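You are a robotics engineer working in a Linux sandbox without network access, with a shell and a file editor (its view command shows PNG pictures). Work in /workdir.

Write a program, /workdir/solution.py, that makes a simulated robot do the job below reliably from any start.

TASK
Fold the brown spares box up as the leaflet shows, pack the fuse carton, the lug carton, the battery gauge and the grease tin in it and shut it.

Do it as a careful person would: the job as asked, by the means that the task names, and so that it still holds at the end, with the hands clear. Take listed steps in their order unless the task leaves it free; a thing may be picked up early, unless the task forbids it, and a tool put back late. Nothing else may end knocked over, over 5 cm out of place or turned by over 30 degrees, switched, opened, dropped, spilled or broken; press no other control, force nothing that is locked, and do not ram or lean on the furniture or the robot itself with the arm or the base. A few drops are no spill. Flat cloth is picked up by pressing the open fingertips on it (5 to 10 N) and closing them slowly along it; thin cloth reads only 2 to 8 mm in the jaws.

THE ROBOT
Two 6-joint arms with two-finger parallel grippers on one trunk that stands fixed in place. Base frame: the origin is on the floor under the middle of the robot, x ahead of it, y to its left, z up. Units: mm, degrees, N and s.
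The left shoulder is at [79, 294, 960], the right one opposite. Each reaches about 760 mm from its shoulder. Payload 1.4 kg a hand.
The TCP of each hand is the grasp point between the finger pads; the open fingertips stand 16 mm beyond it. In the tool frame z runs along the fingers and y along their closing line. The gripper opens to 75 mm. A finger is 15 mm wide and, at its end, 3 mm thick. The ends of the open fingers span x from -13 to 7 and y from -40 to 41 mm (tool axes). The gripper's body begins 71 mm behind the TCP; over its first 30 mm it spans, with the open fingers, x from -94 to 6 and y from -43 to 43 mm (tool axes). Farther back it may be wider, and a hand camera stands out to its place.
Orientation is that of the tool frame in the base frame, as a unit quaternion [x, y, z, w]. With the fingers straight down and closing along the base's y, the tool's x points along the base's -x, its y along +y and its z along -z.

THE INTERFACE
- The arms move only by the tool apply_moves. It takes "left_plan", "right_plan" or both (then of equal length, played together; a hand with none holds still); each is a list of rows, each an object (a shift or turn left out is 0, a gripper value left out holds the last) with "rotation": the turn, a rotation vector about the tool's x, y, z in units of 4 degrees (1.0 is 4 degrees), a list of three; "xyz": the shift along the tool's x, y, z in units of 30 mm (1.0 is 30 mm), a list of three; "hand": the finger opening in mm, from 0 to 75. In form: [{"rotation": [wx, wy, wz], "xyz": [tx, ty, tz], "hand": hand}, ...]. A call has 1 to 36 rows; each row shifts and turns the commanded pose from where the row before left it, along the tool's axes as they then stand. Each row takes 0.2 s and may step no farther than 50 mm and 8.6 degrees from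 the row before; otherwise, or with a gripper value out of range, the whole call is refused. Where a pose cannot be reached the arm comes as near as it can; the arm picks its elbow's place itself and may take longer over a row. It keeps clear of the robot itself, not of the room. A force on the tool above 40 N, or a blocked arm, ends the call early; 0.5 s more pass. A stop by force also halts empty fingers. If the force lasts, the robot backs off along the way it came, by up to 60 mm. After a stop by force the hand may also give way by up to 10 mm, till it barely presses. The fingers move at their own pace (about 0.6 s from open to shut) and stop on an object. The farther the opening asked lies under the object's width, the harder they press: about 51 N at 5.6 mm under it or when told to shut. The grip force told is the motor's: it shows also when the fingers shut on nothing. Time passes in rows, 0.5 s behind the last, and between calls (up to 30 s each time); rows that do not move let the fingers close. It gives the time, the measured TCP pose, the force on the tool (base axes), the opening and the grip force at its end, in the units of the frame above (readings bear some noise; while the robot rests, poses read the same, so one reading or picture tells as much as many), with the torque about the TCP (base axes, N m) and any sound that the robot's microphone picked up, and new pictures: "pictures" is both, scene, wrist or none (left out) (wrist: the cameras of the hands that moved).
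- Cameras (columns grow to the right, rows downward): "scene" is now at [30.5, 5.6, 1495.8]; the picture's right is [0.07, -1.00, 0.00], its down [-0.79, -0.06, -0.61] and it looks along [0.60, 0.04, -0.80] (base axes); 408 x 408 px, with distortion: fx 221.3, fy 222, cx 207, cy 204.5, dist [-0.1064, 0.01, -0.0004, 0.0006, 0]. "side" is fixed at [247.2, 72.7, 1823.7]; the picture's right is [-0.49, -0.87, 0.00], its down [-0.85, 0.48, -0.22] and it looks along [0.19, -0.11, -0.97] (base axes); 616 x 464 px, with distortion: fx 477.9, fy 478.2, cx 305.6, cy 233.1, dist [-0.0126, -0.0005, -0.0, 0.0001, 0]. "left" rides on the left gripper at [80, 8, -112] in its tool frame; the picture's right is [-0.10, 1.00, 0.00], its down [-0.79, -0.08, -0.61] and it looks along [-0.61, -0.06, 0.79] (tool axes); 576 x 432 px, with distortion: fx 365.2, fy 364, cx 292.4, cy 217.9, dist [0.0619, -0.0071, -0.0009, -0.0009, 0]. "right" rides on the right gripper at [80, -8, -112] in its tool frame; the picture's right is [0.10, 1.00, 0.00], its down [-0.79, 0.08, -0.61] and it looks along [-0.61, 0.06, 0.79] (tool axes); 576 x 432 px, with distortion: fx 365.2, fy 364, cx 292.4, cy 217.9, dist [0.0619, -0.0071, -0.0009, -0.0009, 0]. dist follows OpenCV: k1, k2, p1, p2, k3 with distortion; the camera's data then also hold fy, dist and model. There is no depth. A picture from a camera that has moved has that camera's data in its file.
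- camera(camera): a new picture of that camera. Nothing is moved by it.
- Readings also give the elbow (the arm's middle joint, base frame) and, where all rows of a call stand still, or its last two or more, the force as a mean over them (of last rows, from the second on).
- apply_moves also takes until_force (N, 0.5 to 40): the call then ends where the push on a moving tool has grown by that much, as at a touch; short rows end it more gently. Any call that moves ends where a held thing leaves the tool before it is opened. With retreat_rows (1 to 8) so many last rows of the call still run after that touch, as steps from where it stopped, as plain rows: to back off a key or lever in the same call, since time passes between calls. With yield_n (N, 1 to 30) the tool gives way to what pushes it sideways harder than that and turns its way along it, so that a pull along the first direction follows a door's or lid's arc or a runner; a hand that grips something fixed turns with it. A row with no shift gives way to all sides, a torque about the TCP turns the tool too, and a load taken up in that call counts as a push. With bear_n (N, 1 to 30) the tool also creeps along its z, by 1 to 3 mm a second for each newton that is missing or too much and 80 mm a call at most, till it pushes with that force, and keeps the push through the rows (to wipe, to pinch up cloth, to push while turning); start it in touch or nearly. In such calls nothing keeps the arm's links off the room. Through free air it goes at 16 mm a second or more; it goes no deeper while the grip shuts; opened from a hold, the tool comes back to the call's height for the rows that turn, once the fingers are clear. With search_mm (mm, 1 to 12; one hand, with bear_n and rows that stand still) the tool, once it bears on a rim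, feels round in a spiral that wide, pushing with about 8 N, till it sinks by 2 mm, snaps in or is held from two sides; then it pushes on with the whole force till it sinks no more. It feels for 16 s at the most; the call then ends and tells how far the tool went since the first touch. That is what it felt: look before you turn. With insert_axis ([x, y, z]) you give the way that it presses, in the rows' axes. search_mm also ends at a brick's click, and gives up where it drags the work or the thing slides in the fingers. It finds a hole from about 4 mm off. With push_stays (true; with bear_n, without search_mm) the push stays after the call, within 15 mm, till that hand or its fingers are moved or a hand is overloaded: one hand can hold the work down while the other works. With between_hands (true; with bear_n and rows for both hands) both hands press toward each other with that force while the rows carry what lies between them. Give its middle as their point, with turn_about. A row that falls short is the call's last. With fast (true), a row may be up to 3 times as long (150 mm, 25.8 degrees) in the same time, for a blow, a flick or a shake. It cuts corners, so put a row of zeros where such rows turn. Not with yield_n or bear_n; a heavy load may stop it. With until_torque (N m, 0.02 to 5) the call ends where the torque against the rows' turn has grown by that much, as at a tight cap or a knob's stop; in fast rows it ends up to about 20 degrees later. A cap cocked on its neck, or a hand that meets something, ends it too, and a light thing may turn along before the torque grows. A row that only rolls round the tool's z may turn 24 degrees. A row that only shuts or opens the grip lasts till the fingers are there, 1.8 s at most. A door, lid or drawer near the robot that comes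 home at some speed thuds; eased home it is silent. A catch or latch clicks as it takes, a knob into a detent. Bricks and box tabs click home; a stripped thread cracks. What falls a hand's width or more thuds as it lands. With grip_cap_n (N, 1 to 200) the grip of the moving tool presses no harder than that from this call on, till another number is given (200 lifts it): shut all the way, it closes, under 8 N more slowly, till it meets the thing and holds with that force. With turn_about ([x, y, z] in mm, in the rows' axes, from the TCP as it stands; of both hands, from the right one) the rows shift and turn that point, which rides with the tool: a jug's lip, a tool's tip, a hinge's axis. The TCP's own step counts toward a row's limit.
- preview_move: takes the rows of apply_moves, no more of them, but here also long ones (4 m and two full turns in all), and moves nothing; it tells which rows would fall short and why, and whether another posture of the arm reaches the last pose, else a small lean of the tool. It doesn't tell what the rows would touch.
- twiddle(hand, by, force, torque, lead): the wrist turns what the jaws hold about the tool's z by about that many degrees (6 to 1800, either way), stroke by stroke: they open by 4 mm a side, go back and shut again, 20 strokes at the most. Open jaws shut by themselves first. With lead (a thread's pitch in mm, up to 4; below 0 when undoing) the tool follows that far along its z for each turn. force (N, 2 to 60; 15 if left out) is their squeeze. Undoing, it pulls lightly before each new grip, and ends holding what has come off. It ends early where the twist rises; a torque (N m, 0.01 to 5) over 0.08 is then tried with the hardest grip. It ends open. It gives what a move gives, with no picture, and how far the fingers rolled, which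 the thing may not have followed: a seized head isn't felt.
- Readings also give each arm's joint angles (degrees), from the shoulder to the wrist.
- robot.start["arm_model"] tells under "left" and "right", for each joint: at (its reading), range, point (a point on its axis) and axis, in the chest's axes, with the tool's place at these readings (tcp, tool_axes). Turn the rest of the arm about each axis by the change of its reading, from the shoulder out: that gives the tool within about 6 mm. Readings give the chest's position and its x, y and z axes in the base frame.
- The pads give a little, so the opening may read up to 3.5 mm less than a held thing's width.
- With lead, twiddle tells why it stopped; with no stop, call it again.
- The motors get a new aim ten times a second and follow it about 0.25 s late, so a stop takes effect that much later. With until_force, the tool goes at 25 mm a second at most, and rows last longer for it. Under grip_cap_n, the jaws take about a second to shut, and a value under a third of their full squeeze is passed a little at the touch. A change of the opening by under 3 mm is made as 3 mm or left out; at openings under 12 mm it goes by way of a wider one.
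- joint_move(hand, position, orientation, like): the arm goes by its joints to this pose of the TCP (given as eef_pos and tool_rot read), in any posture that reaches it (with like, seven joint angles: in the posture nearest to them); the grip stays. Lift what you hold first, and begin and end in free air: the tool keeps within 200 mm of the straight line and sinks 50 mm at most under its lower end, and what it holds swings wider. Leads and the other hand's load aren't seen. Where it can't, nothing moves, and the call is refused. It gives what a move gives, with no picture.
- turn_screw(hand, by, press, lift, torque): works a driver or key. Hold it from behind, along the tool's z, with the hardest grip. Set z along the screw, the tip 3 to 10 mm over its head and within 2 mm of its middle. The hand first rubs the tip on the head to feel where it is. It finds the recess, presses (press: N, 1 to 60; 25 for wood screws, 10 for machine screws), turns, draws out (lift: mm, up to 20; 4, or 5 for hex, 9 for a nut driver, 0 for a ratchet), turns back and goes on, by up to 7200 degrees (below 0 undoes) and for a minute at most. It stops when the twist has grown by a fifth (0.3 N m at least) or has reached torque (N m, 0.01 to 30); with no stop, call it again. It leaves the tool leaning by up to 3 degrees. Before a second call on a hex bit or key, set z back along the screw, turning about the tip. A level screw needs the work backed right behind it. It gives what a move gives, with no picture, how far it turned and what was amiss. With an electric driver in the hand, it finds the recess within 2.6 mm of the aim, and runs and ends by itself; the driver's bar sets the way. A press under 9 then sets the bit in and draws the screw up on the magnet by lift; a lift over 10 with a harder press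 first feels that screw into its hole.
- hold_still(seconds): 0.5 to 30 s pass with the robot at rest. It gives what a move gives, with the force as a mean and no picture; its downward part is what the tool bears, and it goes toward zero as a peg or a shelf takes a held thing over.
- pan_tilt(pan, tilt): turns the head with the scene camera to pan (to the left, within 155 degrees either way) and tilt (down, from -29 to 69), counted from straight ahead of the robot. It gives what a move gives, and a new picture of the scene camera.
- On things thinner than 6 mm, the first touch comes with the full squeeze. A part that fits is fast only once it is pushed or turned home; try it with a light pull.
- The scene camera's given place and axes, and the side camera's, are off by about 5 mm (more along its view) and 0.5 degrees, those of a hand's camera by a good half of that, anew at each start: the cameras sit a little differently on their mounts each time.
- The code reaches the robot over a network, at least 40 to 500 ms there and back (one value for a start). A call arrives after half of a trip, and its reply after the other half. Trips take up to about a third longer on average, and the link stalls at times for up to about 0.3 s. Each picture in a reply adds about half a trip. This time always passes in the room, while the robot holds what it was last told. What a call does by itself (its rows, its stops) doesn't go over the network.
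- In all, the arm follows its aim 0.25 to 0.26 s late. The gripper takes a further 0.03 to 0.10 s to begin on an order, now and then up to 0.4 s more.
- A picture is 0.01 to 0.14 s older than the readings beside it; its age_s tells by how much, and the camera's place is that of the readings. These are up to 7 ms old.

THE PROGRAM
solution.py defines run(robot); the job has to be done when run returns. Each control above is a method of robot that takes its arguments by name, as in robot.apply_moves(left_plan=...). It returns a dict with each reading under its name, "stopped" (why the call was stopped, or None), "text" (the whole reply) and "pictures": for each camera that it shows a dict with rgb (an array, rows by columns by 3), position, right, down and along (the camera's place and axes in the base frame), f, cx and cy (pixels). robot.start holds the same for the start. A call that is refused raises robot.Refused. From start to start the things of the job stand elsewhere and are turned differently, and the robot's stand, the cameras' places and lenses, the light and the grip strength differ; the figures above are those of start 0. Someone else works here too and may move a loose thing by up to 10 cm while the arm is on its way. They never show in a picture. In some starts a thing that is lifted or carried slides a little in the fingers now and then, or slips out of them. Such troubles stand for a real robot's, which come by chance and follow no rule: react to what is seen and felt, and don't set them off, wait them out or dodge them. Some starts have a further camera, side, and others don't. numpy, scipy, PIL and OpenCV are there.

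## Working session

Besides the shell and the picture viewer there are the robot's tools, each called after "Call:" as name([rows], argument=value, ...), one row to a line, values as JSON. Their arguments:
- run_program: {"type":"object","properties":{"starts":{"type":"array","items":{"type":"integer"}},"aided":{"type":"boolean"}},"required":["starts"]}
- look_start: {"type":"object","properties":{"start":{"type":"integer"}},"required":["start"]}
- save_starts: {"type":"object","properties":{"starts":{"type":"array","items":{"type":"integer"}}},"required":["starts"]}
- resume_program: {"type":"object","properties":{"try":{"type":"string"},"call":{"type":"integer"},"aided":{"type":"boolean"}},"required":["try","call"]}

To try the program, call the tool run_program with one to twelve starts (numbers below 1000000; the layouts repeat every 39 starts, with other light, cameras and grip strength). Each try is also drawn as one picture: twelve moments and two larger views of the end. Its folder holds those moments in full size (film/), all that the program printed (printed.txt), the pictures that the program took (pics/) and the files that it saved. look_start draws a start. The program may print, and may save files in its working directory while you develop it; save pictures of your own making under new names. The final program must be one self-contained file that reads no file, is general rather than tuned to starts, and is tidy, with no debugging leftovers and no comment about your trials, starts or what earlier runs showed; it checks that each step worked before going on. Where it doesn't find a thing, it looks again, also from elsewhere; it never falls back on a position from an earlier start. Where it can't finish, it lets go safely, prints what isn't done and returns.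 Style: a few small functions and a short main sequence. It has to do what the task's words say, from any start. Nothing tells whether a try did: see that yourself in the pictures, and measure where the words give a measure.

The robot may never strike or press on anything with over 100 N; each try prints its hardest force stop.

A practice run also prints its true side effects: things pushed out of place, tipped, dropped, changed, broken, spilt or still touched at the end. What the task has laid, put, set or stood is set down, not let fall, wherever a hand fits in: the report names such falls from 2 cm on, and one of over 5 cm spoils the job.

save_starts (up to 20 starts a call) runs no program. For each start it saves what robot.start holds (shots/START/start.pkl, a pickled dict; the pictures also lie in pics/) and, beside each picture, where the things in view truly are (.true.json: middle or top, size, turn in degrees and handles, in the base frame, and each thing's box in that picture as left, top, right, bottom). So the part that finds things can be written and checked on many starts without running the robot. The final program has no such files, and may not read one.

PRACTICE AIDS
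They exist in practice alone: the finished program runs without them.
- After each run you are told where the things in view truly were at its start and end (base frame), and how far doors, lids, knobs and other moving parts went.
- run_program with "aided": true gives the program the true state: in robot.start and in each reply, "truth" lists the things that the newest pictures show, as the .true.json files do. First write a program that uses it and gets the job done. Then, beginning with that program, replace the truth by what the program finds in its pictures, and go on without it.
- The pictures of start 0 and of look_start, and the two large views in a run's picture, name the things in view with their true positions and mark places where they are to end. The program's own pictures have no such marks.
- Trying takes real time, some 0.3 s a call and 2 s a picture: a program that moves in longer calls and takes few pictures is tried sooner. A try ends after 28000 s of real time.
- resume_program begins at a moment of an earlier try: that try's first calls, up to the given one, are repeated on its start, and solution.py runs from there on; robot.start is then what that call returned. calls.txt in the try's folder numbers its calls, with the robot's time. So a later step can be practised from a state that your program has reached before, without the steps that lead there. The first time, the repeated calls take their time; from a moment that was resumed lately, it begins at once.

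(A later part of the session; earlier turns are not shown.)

```bash
cd /workdir && wc -l src/*.py dev/*.py
```

```text
   180 src/a_geom.py
   170 src/b_arm.py
   143 src/c_box.py
   205 src/d_see.py
   104 src/e_find.py
   176 src/f_plan.py
    56 src/g_move.py
    75 src/h_cal.py
   261 src/i_fold.py
   247 src/j_roll.py
    88 src/k_items.py
   169 src/l_pack.py
   153 src/m_work.py
    31 src/n_start.py
    15 src/z_main.py
    20 dev/L.py
    19 dev/M.py
     3 dev/S.py
    29 dev/avg.py
     4 dev/build.py
   104 dev/common.py
     6 dev/ed.py
    36 dev/errfit.py
    25 dev/fitlog.py
    15 dev/fric.py
    79 dev/kin.py
    72 dev/lib.py
    20 dev/lp.py
    38 dev/mock.py
    16 dev/mont.py
    48 dev/o1.py
     6 dev/o2.py
     9 dev/o3.py
     5 dev/o4.py
    13 dev/o5.py
     8 dev/o6.py
    10 dev/o7.py
     8 dev/off.py
    26 dev/offcal.py
    13 dev/pb.py
    18 dev/pl.py
    14 dev/prev.py
    29 dev/r2.py
    30 dev/r3.py
    20 dev/reach.py
    13 dev/rect.py
    36 dev/rl.py
    18 dev/stiff.py
    10 dev/t1.py
     4 dev/t10.py
    29 dev/t11.py
     3 dev/t12.py
    15 dev/t13.py
     7 dev/t14.py
    22 dev/t15.py
     5 dev/t16.py
    29 dev/t17.py
    28 dev/t18.py
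    46 dev/t19.py
    27 dev/t2.py
     3 dev/t20.py
    15 dev/t21.py
    25 dev/t22.py
    14 dev/t23.py
    22 dev/t24.py
    52 dev/t25.py
    16 dev/t26.py
    18 dev/t3.py
    25 dev/t4.py
    20 dev/t5.py
     4 dev/t6.py
    16 dev/t7.py
     6 dev/t8.py
    18 dev/t9.py
    40 dev/tips.py
    24 dev/u.py
     7 dev/v1.py
    17 dev/v12.py
    17 dev/v2.py
    22 dev/v3.py
    19 dev/v4.py
    12 dev/v5.py
    14 dev/v6.py
    20 dev/v7.py
     9 dev/v8.py
   121 dev/vis.py
     4 dev/w1.py
     6 dev/w2.py
    38 dev/w3.py
    17 dev/w4.py
     7 dev/w5.py
  3756 total
```

```bash
cd /workdir && cat src/a_geom.py src/b_arm.py src/c_box.py
```

```text
import itertools
import re
from copy import copy
from functools import partial

import cv2
import numpy as np
from scipy.optimize import least_squares
from scipy.spatial.transform import Rotation

# ---------------------------------------------------------------- geometry

TABLE = 740.0
EX, EY, EZ = np.eye(3)
ZERO = np.zeros(3)
DOWN = np.diag([-1.0, 1.0, -1.0])


class Trouble(Exception):
    """A step that could not be done."""


def vec(*v):
    return np.array(v, float)


def norm(v):
    return np.sqrt(dot(v, v))


def unit(v):
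    return v / (norm(v)[..., None] + 1e-12)


def dot(a, b):
    return np.einsum('...i,...i->...', a, b)


def cross(a, b):
    return a[..., (1, 2, 0)] * b[..., (2, 0, 1)] - a[..., (2, 0, 1)] * b[..., (1, 2, 0)]


def apply(R, v):
    return dot(R, np.asarray(v)[..., None, :])


def least(*values):
    return np.min(np.broadcast_arrays(*values), axis=0)


def sind(a):
    return np.sin(np.radians(a))


def cosd(a):
    return np.cos(np.radians(a))


def wrap(angle):
    return (angle + 180) % 360 - 180


def turned(w):
    """Rotation matrix of a rotation vector in degrees."""
    w = np.radians(np.asarray(w, float))
    if w.ndim == 1:
        return cv2.Rodrigues(w)[0]
    return Rotation.from_rotvec(w.reshape(-1, 3)).as_matrix().reshape(w.shape + (3,))


def turn_of(R):
    return np.degrees(Rotation.from_matrix(R).as_rotvec())


def frame(z, x):
    z = unit(np.asarray(z, float))
    x = unit(x - np.dot(x, z) * z)
    return np.c_[x, cross(z, x), z]


# ---------------------------------------------------------------- arm model
# Joints: yaw, shoulder, elbow, wrist pitch, wrist yaw, roll (degrees, alike for both arms).
# These functions also take whole arrays of poses.

UPPER, FORE, CRANK = 263.9, 252.2, 13.8
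LOWEST, HIGHEST = vec(-110, -60, 22, -88, -88, -118), vec(110, 118, 172, 88, 88, 118)
STIFFNESS = np.radians(vec(80, 80, 80, 10, 10, 10))
FRICTION = vec(.25, .83, .58, .43, .47, .4)
MASSES = np.triu(np.tile(vec(0, 1.47, .98, .47, .4, .65), (6, 1)))


def chain(root, q):
    """TCP place and axes, and each joint's place and axis."""
    yaw, lift, elbow, pitch, swing, roll = (q[..., i, None] for i in range(6))
    out, n = cosd(yaw) * EX + sind(yaw) * EY, cosd(yaw) * EY - sind(yaw) * EX
    upper, fore, d = (sind(a) * out + cosd(a) * EZ for a in (lift, lift + elbow - CRANK, lift + elbow + pitch))
    points = root + np.stack([0 * d, 20 * out, UPPER * upper, FORE * fore, 74 * d, 0 * d], -2).cumsum(-2)
    z, x0 = cosd(swing) * d + sind(swing) * n, cross(n, d)
    x = cosd(roll) * x0 + sind(roll) * cross(z, x0)
    return (points[..., 4, :] + 166 * z + 44.5 * x, np.stack([x, cross(z, x), z], -1), points,
            np.stack([EZ + 0 * n, n, n, n, -x0, z], -2))


def joints(root, p, R):
    """Joint angles for a TCP pose; out of reach, the elbow's angle goes on below its limit."""
    x, z = R[..., 0], R[..., 2]
    w = p - 44.5 * x - 166 * z - root
    out = unit(w * (1, 1, 0))
    n = cross(EZ, out)
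    d = unit(z - dot(z, n)[..., None] * n)
    r, h, x0 = dot(w - 74 * d, out) - 20, w[..., 2] - 74 * d[..., 2], cross(n, d)
    bend = (r * r + h * h - UPPER ** 2 - FORE ** 2) / (2 * UPPER * FORE)
    elbow = np.arccos(np.clip(bend, -1, 1)) - np.clip(bend - 1, 0, 1)
    lift = np.arctan2(r, h) - np.arctan2(FORE * np.sin(elbow), UPPER + FORE * np.cos(elbow))
    pitch = np.arctan2(dot(d, out), d[..., 2]) % (2 * np.pi)
    q = [np.arctan2(out[..., 1], out[..., 0]), lift, elbow, pitch - lift - elbow,
         np.arcsin(np.clip(dot(z, n), -1, 1)), np.arctan2(dot(x, cross(z, x0)), dot(x, x0))]
    return np.degrees(np.stack(q, -1)) + vec(0, 0, CRANK, -CRANK, 0, 0)


def joint_margin(q):
    return (np.minimum(q - LOWEST, HIGHEST - q) * vec(1, 1, .6, 1, 1, 1)).min(-1)


def weight_torque(links):
    _, R, P, axes = links
    centres = np.concatenate([P[..., :1, :], (P[..., 1:4, :] + P[..., 2:5, :]) / 2,
                              P[..., 4:, :] + vec(10, 75)[:, None] * R[..., None, :, 2]], -2)
    return 9.81e-3 * cross(MASSES @ centres - MASSES.sum(1)[:, None] * P, axes)[..., 2]


def finger_balls():
    """One finger as balls (x, y outward from its pad, z, radius) in the tool frame."""
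    balls = []
    for z, x0, x1, thick in ((13, -2, 3, 3), (0, -10, 3, 5), (-15, -19, 2, 8), (-32, -32, 0, 13),
                             (-48, -52, -2, 18), (-64, -84, -4, 22)):
        for x in np.linspace(x0, x1, max(2, int((x1 - x0) / 12) + 1)):
            r = thick * (1 - .6 * (x1 - x) / (x1 - x0 + 20)) / 2
            balls.append((x, r, z, r + 1))
    return np.array(balls)


FINGERS = np.vstack([finger_balls(), finger_balls() * vec(1, -1, 1, 1)])
PALM = np.array([(x, y, -82, 15) for x in (-82, -57, -32, -7) for y in (-32, 0, 32)]
                + [(-44.5, 0, z, 31) for z in (-110, -135, -160)]
                + [(80, 0, -112, 22), (50, 0, -114, 9), (25, 0, -115, 9), (0, 0, -116, 9), (-85, 0, -112, 20)])
HAND = np.vstack([FINGERS, PALM])
HAND_OUTLINE = np.array([(3, 2, 13, 3), (3, -2, 13, 3), (-82, 32, -82, 15), (-82, -32, -82, 15), (-7, 32, -82, 15),
                         (-7, -32, -82, 15), (80, 0, -112, 22)])


def with_radii(centres, radii):
    return np.concatenate([centres, np.broadcast_to(radii, centres.shape[:-1])[..., None]], -1)


def hand_balls(p, R, opening, hand=HAND):
    spread = (np.sign(hand[:, 1]) * (hand[:, 2] > -70))[:, None] * EY * np.asarray(opening)[..., None, None] / 2
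    return with_radii(p[..., None, :] + (hand[:, :3] + spread) @ np.swapaxes(R, -1, -2), hand[:, 3])


def arm_balls(links, opening, hand=HAND):
    """The hand, wrist and forearm as balls (x, y, z, radius)."""
    p, R, P, axes = links
    elbow, pitch, swing, m = P[..., 2, :], P[..., 3, :], P[..., 4, :], axes[..., 4, :]
    rest = [swing, swing + 40 * m, swing + 55 * m, pitch + 35 * m + (swing - pitch) / 3]
    rest += [pitch + (elbow - pitch) * t for t in ((0, .2, .4, .6, .8, 1) if hand is HAND else (0,))]
    radii = ([33, 33, 32, 28] + [38] * 6)[:len(rest)]
    return np.concatenate([hand_balls(p, R, opening, hand), with_radii(np.stack(rest, -2), radii)], -2)


def gap(balls, others):
    """How far each set of balls keeps from one other set."""
    a, b = balls[..., :3], others.reshape(-1, 4)
    far = np.sqrt(np.abs(dot(a, a)[..., None] + dot(b[:, :3], b[:, :3]) - 2 * a @ b[:, :3].T))
    return ((far - b[:, 3]).min(-1, initial=999) - balls[..., 3]).min(-1)


def trunk_gap(balls):
    ahead, over = np.maximum(balls[..., 0] - 160, 0), np.maximum(abs(balls[..., 2] - 875) - 25, 0)
    return (np.hypot(ahead, over) - balls[..., 3]).min(-1)
# ---------------------------------------------------------------- arm control

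TIP = vec(3, 0, 16)
FLEX = vec(0, .06, .2, .26, .25, .25)
BACKLASH = vec(.13, .07, .02, .05, .04, .07)
ROOTS = {'left': vec(60, 300, 960), 'right': vec(60, -300, 960)}
PARKED = {'left': vec(26, 1, 92, 79, -28, 64), 'right': vec(-26, 1, 92, 79, 28, -64)}
STILL = dict(xyz=[0, 0, 0])


class Step:
    """A true tool pose with its opening, and the force and moment (N m) that the tool is to exert there."""

    def __init__(self, p, R, opening, force=ZERO, moment=ZERO):
        self.p, self.R, self.opening, self.force, self.moment = self.parts = p, R, opening, force, moment

    def __getitem__(self, index):
        return Step(*(part[index] for part in self.parts))

    def tip(self, finger=0):
        """The end of one finger (-1 or 1 along the tool's y), or the middle between them."""
        return self.p + self.R @ (TIP + finger * (self.opening / 2 + HALF) * EY)

    def but(self, shift=ZERO, opening=None):
        """The step without its load, shifted or opened otherwise."""
        return Step(self.p + shift, self.R, self.opening if opening is None else opening)

    def back(self, distance):
        """The step without its load, drawn back along the fingers."""
        return self.but(-distance * self.R[..., 2])

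    def pushing(self, force, at=None, moment=ZERO):
        lever = ((self.tip() if at is None else at) - self.p) / 1000
        return Step(self.p, self.R, self.opening, self.force + force, self.moment + moment + cross(lever, force))


def stack(steps):
    return Step(*(np.array(part, float) for part in zip(*(step.parts for step in steps))))


def with_tip(point, R, opening, finger=0):
    return Step(point - Step(ZERO, R, opening).tip(finger), R, opening)


class Arm:
    """One arm, driven in true poses: its joint offsets, give and friction are allowed for."""

    def __init__(self, robot, side):
        self.robot, self.side, self.root = robot, side, ROOTS[side]
        self.offset, self.flex, self.mount = np.zeros(6), FLEX.copy(), np.zeros(6)
        self.droop, self.slack, self.clicked = np.zeros(6), np.zeros(6), False
        self.home = Step(*chain(self.root, PARKED[side])[:2], 75)
        self.parked = self.balls(self.home, HAND_OUTLINE)[2:]
        self.read(robot.start)
        self.rebase()
        self.told, self.grip, self.gains = min(self.width, 75.0), 0, 1
        view = View(robot.start['pictures'][side])
        self.camera = self.R.T @ view.R, self.R.T @ (view.t - self.p)

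    def read(self, reply):
        self.reply, self.p = reply, np.array(reply[self.side + '_eef_pos'])
        self.R = Rotation.from_quat(reply[self.side + '_tool_rot']).as_matrix()
        self.width = reply[self.side + '_gripper_width']
        self.clicked |= 'click' in reply['text']
        self.q = joints(ROOTS[self.side], self.p, self.R)

    def rebase(self):
        """Carry on from the measured pose, as the robot does after a stop."""
        self.sent, self.aim, self.wish, self.torque = (self.p, self.R), self.q, self.q, np.zeros(6)
        self.step = self.pose()

    def joint_error(self, q, torque, slack):
        load = weight_torque(chain(ZERO, q)) - .55 * torque
        return self.offset + self.flex * load + .07 * np.tanh(load / .1) - BACKLASH * slack

    def pose(self):
        return Step(*chain(self.root, self.q + self.joint_error(self.q, self.torque, self.slack))[:2], self.width)

    def angles(self, step):
        return joints(self.root, step.p, step.R)

    def load(self, step):
        p, _, points, axes = chain(self.root, self.angles(step))
        return dot(axes, cross(p[..., None, :] - points, step.force[..., None, :]) / 1000 + step.moment[..., None, :])

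    def aims(self, step):
        """The joint angles that the motors are told for a step."""
        q, torque = self.angles(step), self.load(step)
        return q - self.joint_error(q, torque, 0) + torque / STIFFNESS

    def balls(self, step, hand=HAND):
        return arm_balls(chain(self.root, self.angles(step)), step.opening, hand)

    def aimed_balls(self, step):
        """Where the robot believes that it is sending the arm."""
        return arm_balls(chain(ROOTS[self.side], self.aims(step)), step.opening)

    def rows(self, q, torque, opening, fast):
        """Rows that bring the true joint angles to q while the joints exert this torque."""
        wish = q - self.joint_error(q, torque, 0)
        aim = wish + torque / STIFFNESS
        self.slack = np.clip(self.slack + (aim - self.aim) / .1, -1, 1)
        self.aim, self.torque, self.wish = aim, torque, wish + BACKLASH * self.slack
        told = np.clip(aim + (FRICTION + BACKLASH) * self.slack - self.droop, LOWEST + .5, HIGHEST - .5)
        (p0, R0), (p, R) = self.sent, chain(ROOTS[self.side], told)[:2]
        self.sent, w = (p, R), turn_of(R0.T @ R)
        if self.grip:
            self.told = 0.0
        elif abs(opening - self.told) >= 3.05:
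            self.told = float(np.clip(opening, 0, 75))
        n = int(max(norm(p - p0) / 48, norm(w) / 8.4) / (3 if fast else 1)) + 1
        return [dict(xyz=((R0 @ turned(w * i / n)).T @ (p - p0) / n / 30).tolist(), rotation=(w / n / 4).tolist(),
                     hand=self.told) for i in range(n)]

    def plan(self, step, pace):
        """Rows along a straight line to a step; pace is in mm a row."""
        a, self.step, rows = self.step, step, []
        w, t0, t1 = turn_of(step.R @ a.R.T), self.torque, self.load(step)
        n = int(max(norm(step.tip() - a.tip()), 4.5 * norm(w), 3 * abs(t1 - t0).max()) / pace) + 1
        for s in np.arange(1, n + 1) / n:
            between = with_tip(a.tip() + s * (step.tip() - a.tip()), turned(s * w) @ a.R, 0)
            rows += self.rows(self.angles(between), t0 + s * (t1 - t0), a.opening + s * (step.opening - a.opening), pace > 48)
        return rows

    def go(self, *steps, pace=12):
        play({self: steps}, pace)

    def wait(self, rows=4):
        self.go(*[self.step] * rows)


def send(plans, fast=False):
    """Play rows for one or both arms and let them come to rest; gives the row at which card left the jaws, if any."""
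    robot, count = next(iter(plans)).robot, max(map(len, plans.values())) + 2
    for i in range(0, count, 36):
        n = min(36, count - i)
        rows = {arm.side + '_plan': (r[i:i + n] + [STILL] * n)[:n] for arm, r in plans.items()}
        try:
            reply = robot.apply_moves(pictures='none', grip_cap_n=max(arm.grip for arm in plans) or 200, fast=fast, **rows)
            ended = reply['stopped'] or 'out of reach' in reply['text'] and 'out of reach'
        except robot.Refused as refusal:
            reply, ended = robot.hold_still(seconds=.5), str(refusal)
        for arm in next(iter(plans)).pair:
            arm.read(reply)
            if ended:
                arm.rebase()
        slipped = ended and re.search(r'row (\d+).*left the tool', ended)
        if slipped:
            return i + int(slipped[1])
        if ended:
            raise Trouble('a move was cut short: ' + ended)


def play(paths, pace=12):
    """Move arms through their steps, in time with each other."""
    for _ in range(3):
        plans, ends = {arm: [] for arm in paths}, []
        for steps in zip(*paths.values()):
            for arm, step in zip(paths, steps):
                plans[arm] += arm.plan(step, pace)
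            ends.append(max(map(len, plans.values())))
            for rows in plans.values():
                rows += [STILL] * (ends[-1] - len(rows))
        held = {other: other.step for other in arm.pair if other not in paths}
        stop = send(plans, pace > 48)
        if not stop:
            return
        for other, step in held.items():
            send({other: other.plan(step, 6)})
        paths = {arm: steps[np.searchsorted(ends[:-1], stop):] for arm, steps in paths.items()}
# ---------------------------------------------------------------- the box
# Box frame: origin on the table under the middle of the base, lid toward +y, front wall toward -y.

HALF = 1.5


def make_panels():
    """name: (parent, hinge point, hinge axis, outline when flat)"""
    def both(*pts):
        return list(pts) + [(-x, y) for x, y in pts[::-1]]
    panels = {'base': (None, (0, 0), (1, 0), both((96.5, -76.5), (96.5, 76.5))),
              'front': ('base', (0, -76.5), (-1, 0), both((96.5, -124.7), (96.5, -76.5))),
              'top': ('front', (0, -124.7), (-1, 0), both((92.9, -131.4), (92.9, -124.7))),
              'inner': ('top', (0, -131.4), (-1, 0), both((90, -178), (92.8, -131.4))),
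              'back': ('base', (0, 76.5), (1, 0), both((96, 76.5), (96, 124.6))),
              'lid': ('back', (0, 124.6), (1, 0), both((92, 124.6), (92, 267.6))),
              'flap': ('lid', (0, 267.6), (1, 0), both((86, 267.6), (75, 307)))}
    for s in (1, -1):
        for name, parent, hinge, axis, outline in (
                ('side', 'base', (96.5, 0), (0, -s), [(96.5, -73.3), (144.5, -73.3), (144.5, 73.3), (96.5, 73.3)]),
                ('front ear', ('side', s), (120, -73.3), (-1, 0),
                 [(99.5, -133.5), (132, -133.5), (142.5, -115), (142.5, -73.3), (99.5, -73.3)]),
                ('back ear', ('side', s), (120, 73.3), (1, 0),
                 [(99.5, 73.3), (142.5, 73.3), (142.5, 109), (132, 127.5), (99.5, 127.5)]),
                ('wing', 'lid', (92, 211), (0, -s),
                 [(92, 130.5), (103.5, 135.5), (115, 146), (124.3, 160.8), (131, 176), (131, 246), (92, 260)])):
            panels[name, s] = (parent, (s * hinge[0], hinge[1]), axis, [(s * x, y) for x, y in outline[::s]])
    return {name: (parent, vec(*hinge, HALF), vec(*axis, 0), np.array([(x, y, HALF) for x, y in outline]))
            for name, (parent, hinge, axis, outline) in panels.items()}


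PANELS = make_panels()
AREAS = {name: cv2.contourArea(panel[3][:, :2].astype(np.float32)) for name, panel in PANELS.items()}


def lineage(name):
    """A panel and those that it hangs on."""
    return [name] + lineage(PANELS[name][0]) if name else []


def title(name):
    return name if isinstance(name, str) else ('right ' if name[1] > 0 else 'left ') + name[0]


def make_edges(step=4):
    """Points along the panels' edges (panel number, place, way out), and the lines that bound each panel."""
    found, bounds = [], np.tile(vec(0, 0, -1), (len(PANELS), 7, 1))
    for k, (name, (_, _, _, outline)) in enumerate(PANELS.items()):
        for i, (a, b) in enumerate(zip(outline, np.roll(outline, -1, 0))):
            out, n = unit(cross(b - a, EZ)), max(1, int((norm(b - a) - 3) / step))
            bounds[k, i] = *out[:2], -out @ a
            for p in a + unit(b - a) * (1.5 + (np.arange(n)[:, None] + .5) / n * (norm(b - a) - 3)):
                tab = abs(abs(p[0]) - 52.5) if name == 'inner' and i == 3 else 99
                if not 15.5 < tab < 19.5:
                    found.append((k, *(p + out * 2.7 * (tab < 16)), *out))
    for s in (1, -1):
        for x in np.arange(37, 70, step):
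            found += [(0, s * x, -73.5, HALF, 0, 1, 0), (0, s * x, -68.5, HALF, 0, -1, 0)]
        found += [(0, s * 34, -71, HALF, s, 0, 0), (0, s * 72, -71, HALF, -s, 0, 0)]
    found = np.array(found)
    return found[:, 0].astype(int), found[:, 1:4], found[:, 4:], bounds


EDGE_PANEL, EDGE_AT, EDGE_OUT, BOUNDS = make_edges()


class Box:
    """Where the box lies and how far each crease is folded (degrees)."""

    def __init__(self, x, y, yaw, angles=()):
        self.x, self.y, self.yaw = self.place = x, y, yaw
        self.t, self.R = vec(x, y, TABLE), turned(yaw * EZ)
        self.angles = {**dict.fromkeys(PANELS, 0), **dict(angles)}
        self.frames = {None: (self.R, self.t)}
        for name, (parent, hinge, axis, _) in PANELS.items():
            Q, (R, t) = turned(axis * self.angles[name]), self.frames[parent]
            self.frames[name] = (R @ Q, t + R @ (hinge - Q @ hinge))
        del self.frames[None]
        self.turns, self.shifts = map(np.array, zip(*self.frames.values()))

    def moved(self, x, y, yaw):
        return Box(x, y, yaw, self.angles)

    def bent(self, angles):
        return Box(*self.place, {**self.angles, **angles})

    def at(self, x, y, z=0, panel='base'):
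        """Where a point of the flat blank now is."""
        R, t = self.frames[panel]
        return t + R @ vec(x, y, z)

    def spots(self, places):
        """Points on top of the base, or of what lies on it."""
        return np.array([self.at(*place) + 2 * HALF * EZ for place in places])

    def way(self, x, y, z=0, panel='base'):
        return self.frames[panel][0] @ vec(x, y, z)

    def outline(self, name):
        R, t = self.frames[name]
        return PANELS[name][3] @ R.T + t

    def flat(self):
        """The panels that lie on the table."""
        return [name for name in PANELS if self.outline(name)[:, 2].max() < TABLE + 9]

    def handles(self):
        """The sides that stand high enough to be taken by their faces."""
        return [('side', s) for s in (1, -1) if self.angles['side', s] >= 35]

    def corners(self):
        return np.vstack([self.outline(name) for name in PANELS])

    def edges(self):
        R = self.turns[EDGE_PANEL]
        return apply(R, EDGE_AT) + self.shifts[EDGE_PANEL], apply(R, EDGE_OUT), R[:, :, 2]

    def beyond(self, eye, points):
        """How far behind each point the line of sight first meets card."""
        origin, rays = (eye - self.shifts)[:, None] @ self.turns, unit(points - eye) @ self.turns
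        far = (HALF - origin[..., 2]) / (rays[..., 2] + 1e-12)
        hit = (origin + far[..., None] * rays) * (1, 1, 0) + EZ
        inside = ((BOUNDS @ hit.swapaxes(1, 2)).max(1) < 0) & (far > 0)
        inside[0] &= (abs(abs(hit[0, :, 0]) - 53) > 19) | (abs(hit[0, :, 1] + 71) > 2.5)
        return np.where(inside, far, np.inf).min(0) - norm(points - eye)

    def contours(self, eye, table_edge=-np.inf):
        """Which edge points are seen against the table, and which against the floor or other card."""
        P, out, _ = self.edges()
        behind = np.minimum(self.beyond(eye, P + 2 * out), self.beyond(eye, P + 4 * out))
        shown = (self.beyond(eye, P - 2 * out) > -2) & (behind > 8)
        on_table = eye[0] + (P[:, 0] - eye[0]) * (eye[2] - TABLE) / (eye[2] - P[:, 2]) > table_edge
        return shown & (behind == np.inf) & on_table, shown & ((behind < np.inf) | ~on_table)

    def gap(self, balls, skip=()):
        """How far each set of balls (x, y, z, radius) keeps from the card."""
        found = np.full(balls.shape[:-2], 999.)
        for name, (R, t) in self.frames.items():
            if name not in skip:
                outline, flat = PANELS[name][3], (balls[..., :3] - t) @ R
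                far = norm(flat - flat.clip(outline.min(0), outline.max(0)))
                found = np.minimum(found, (far - balls[..., 3]).min(-1, initial=999) - HALF)
        return found
```

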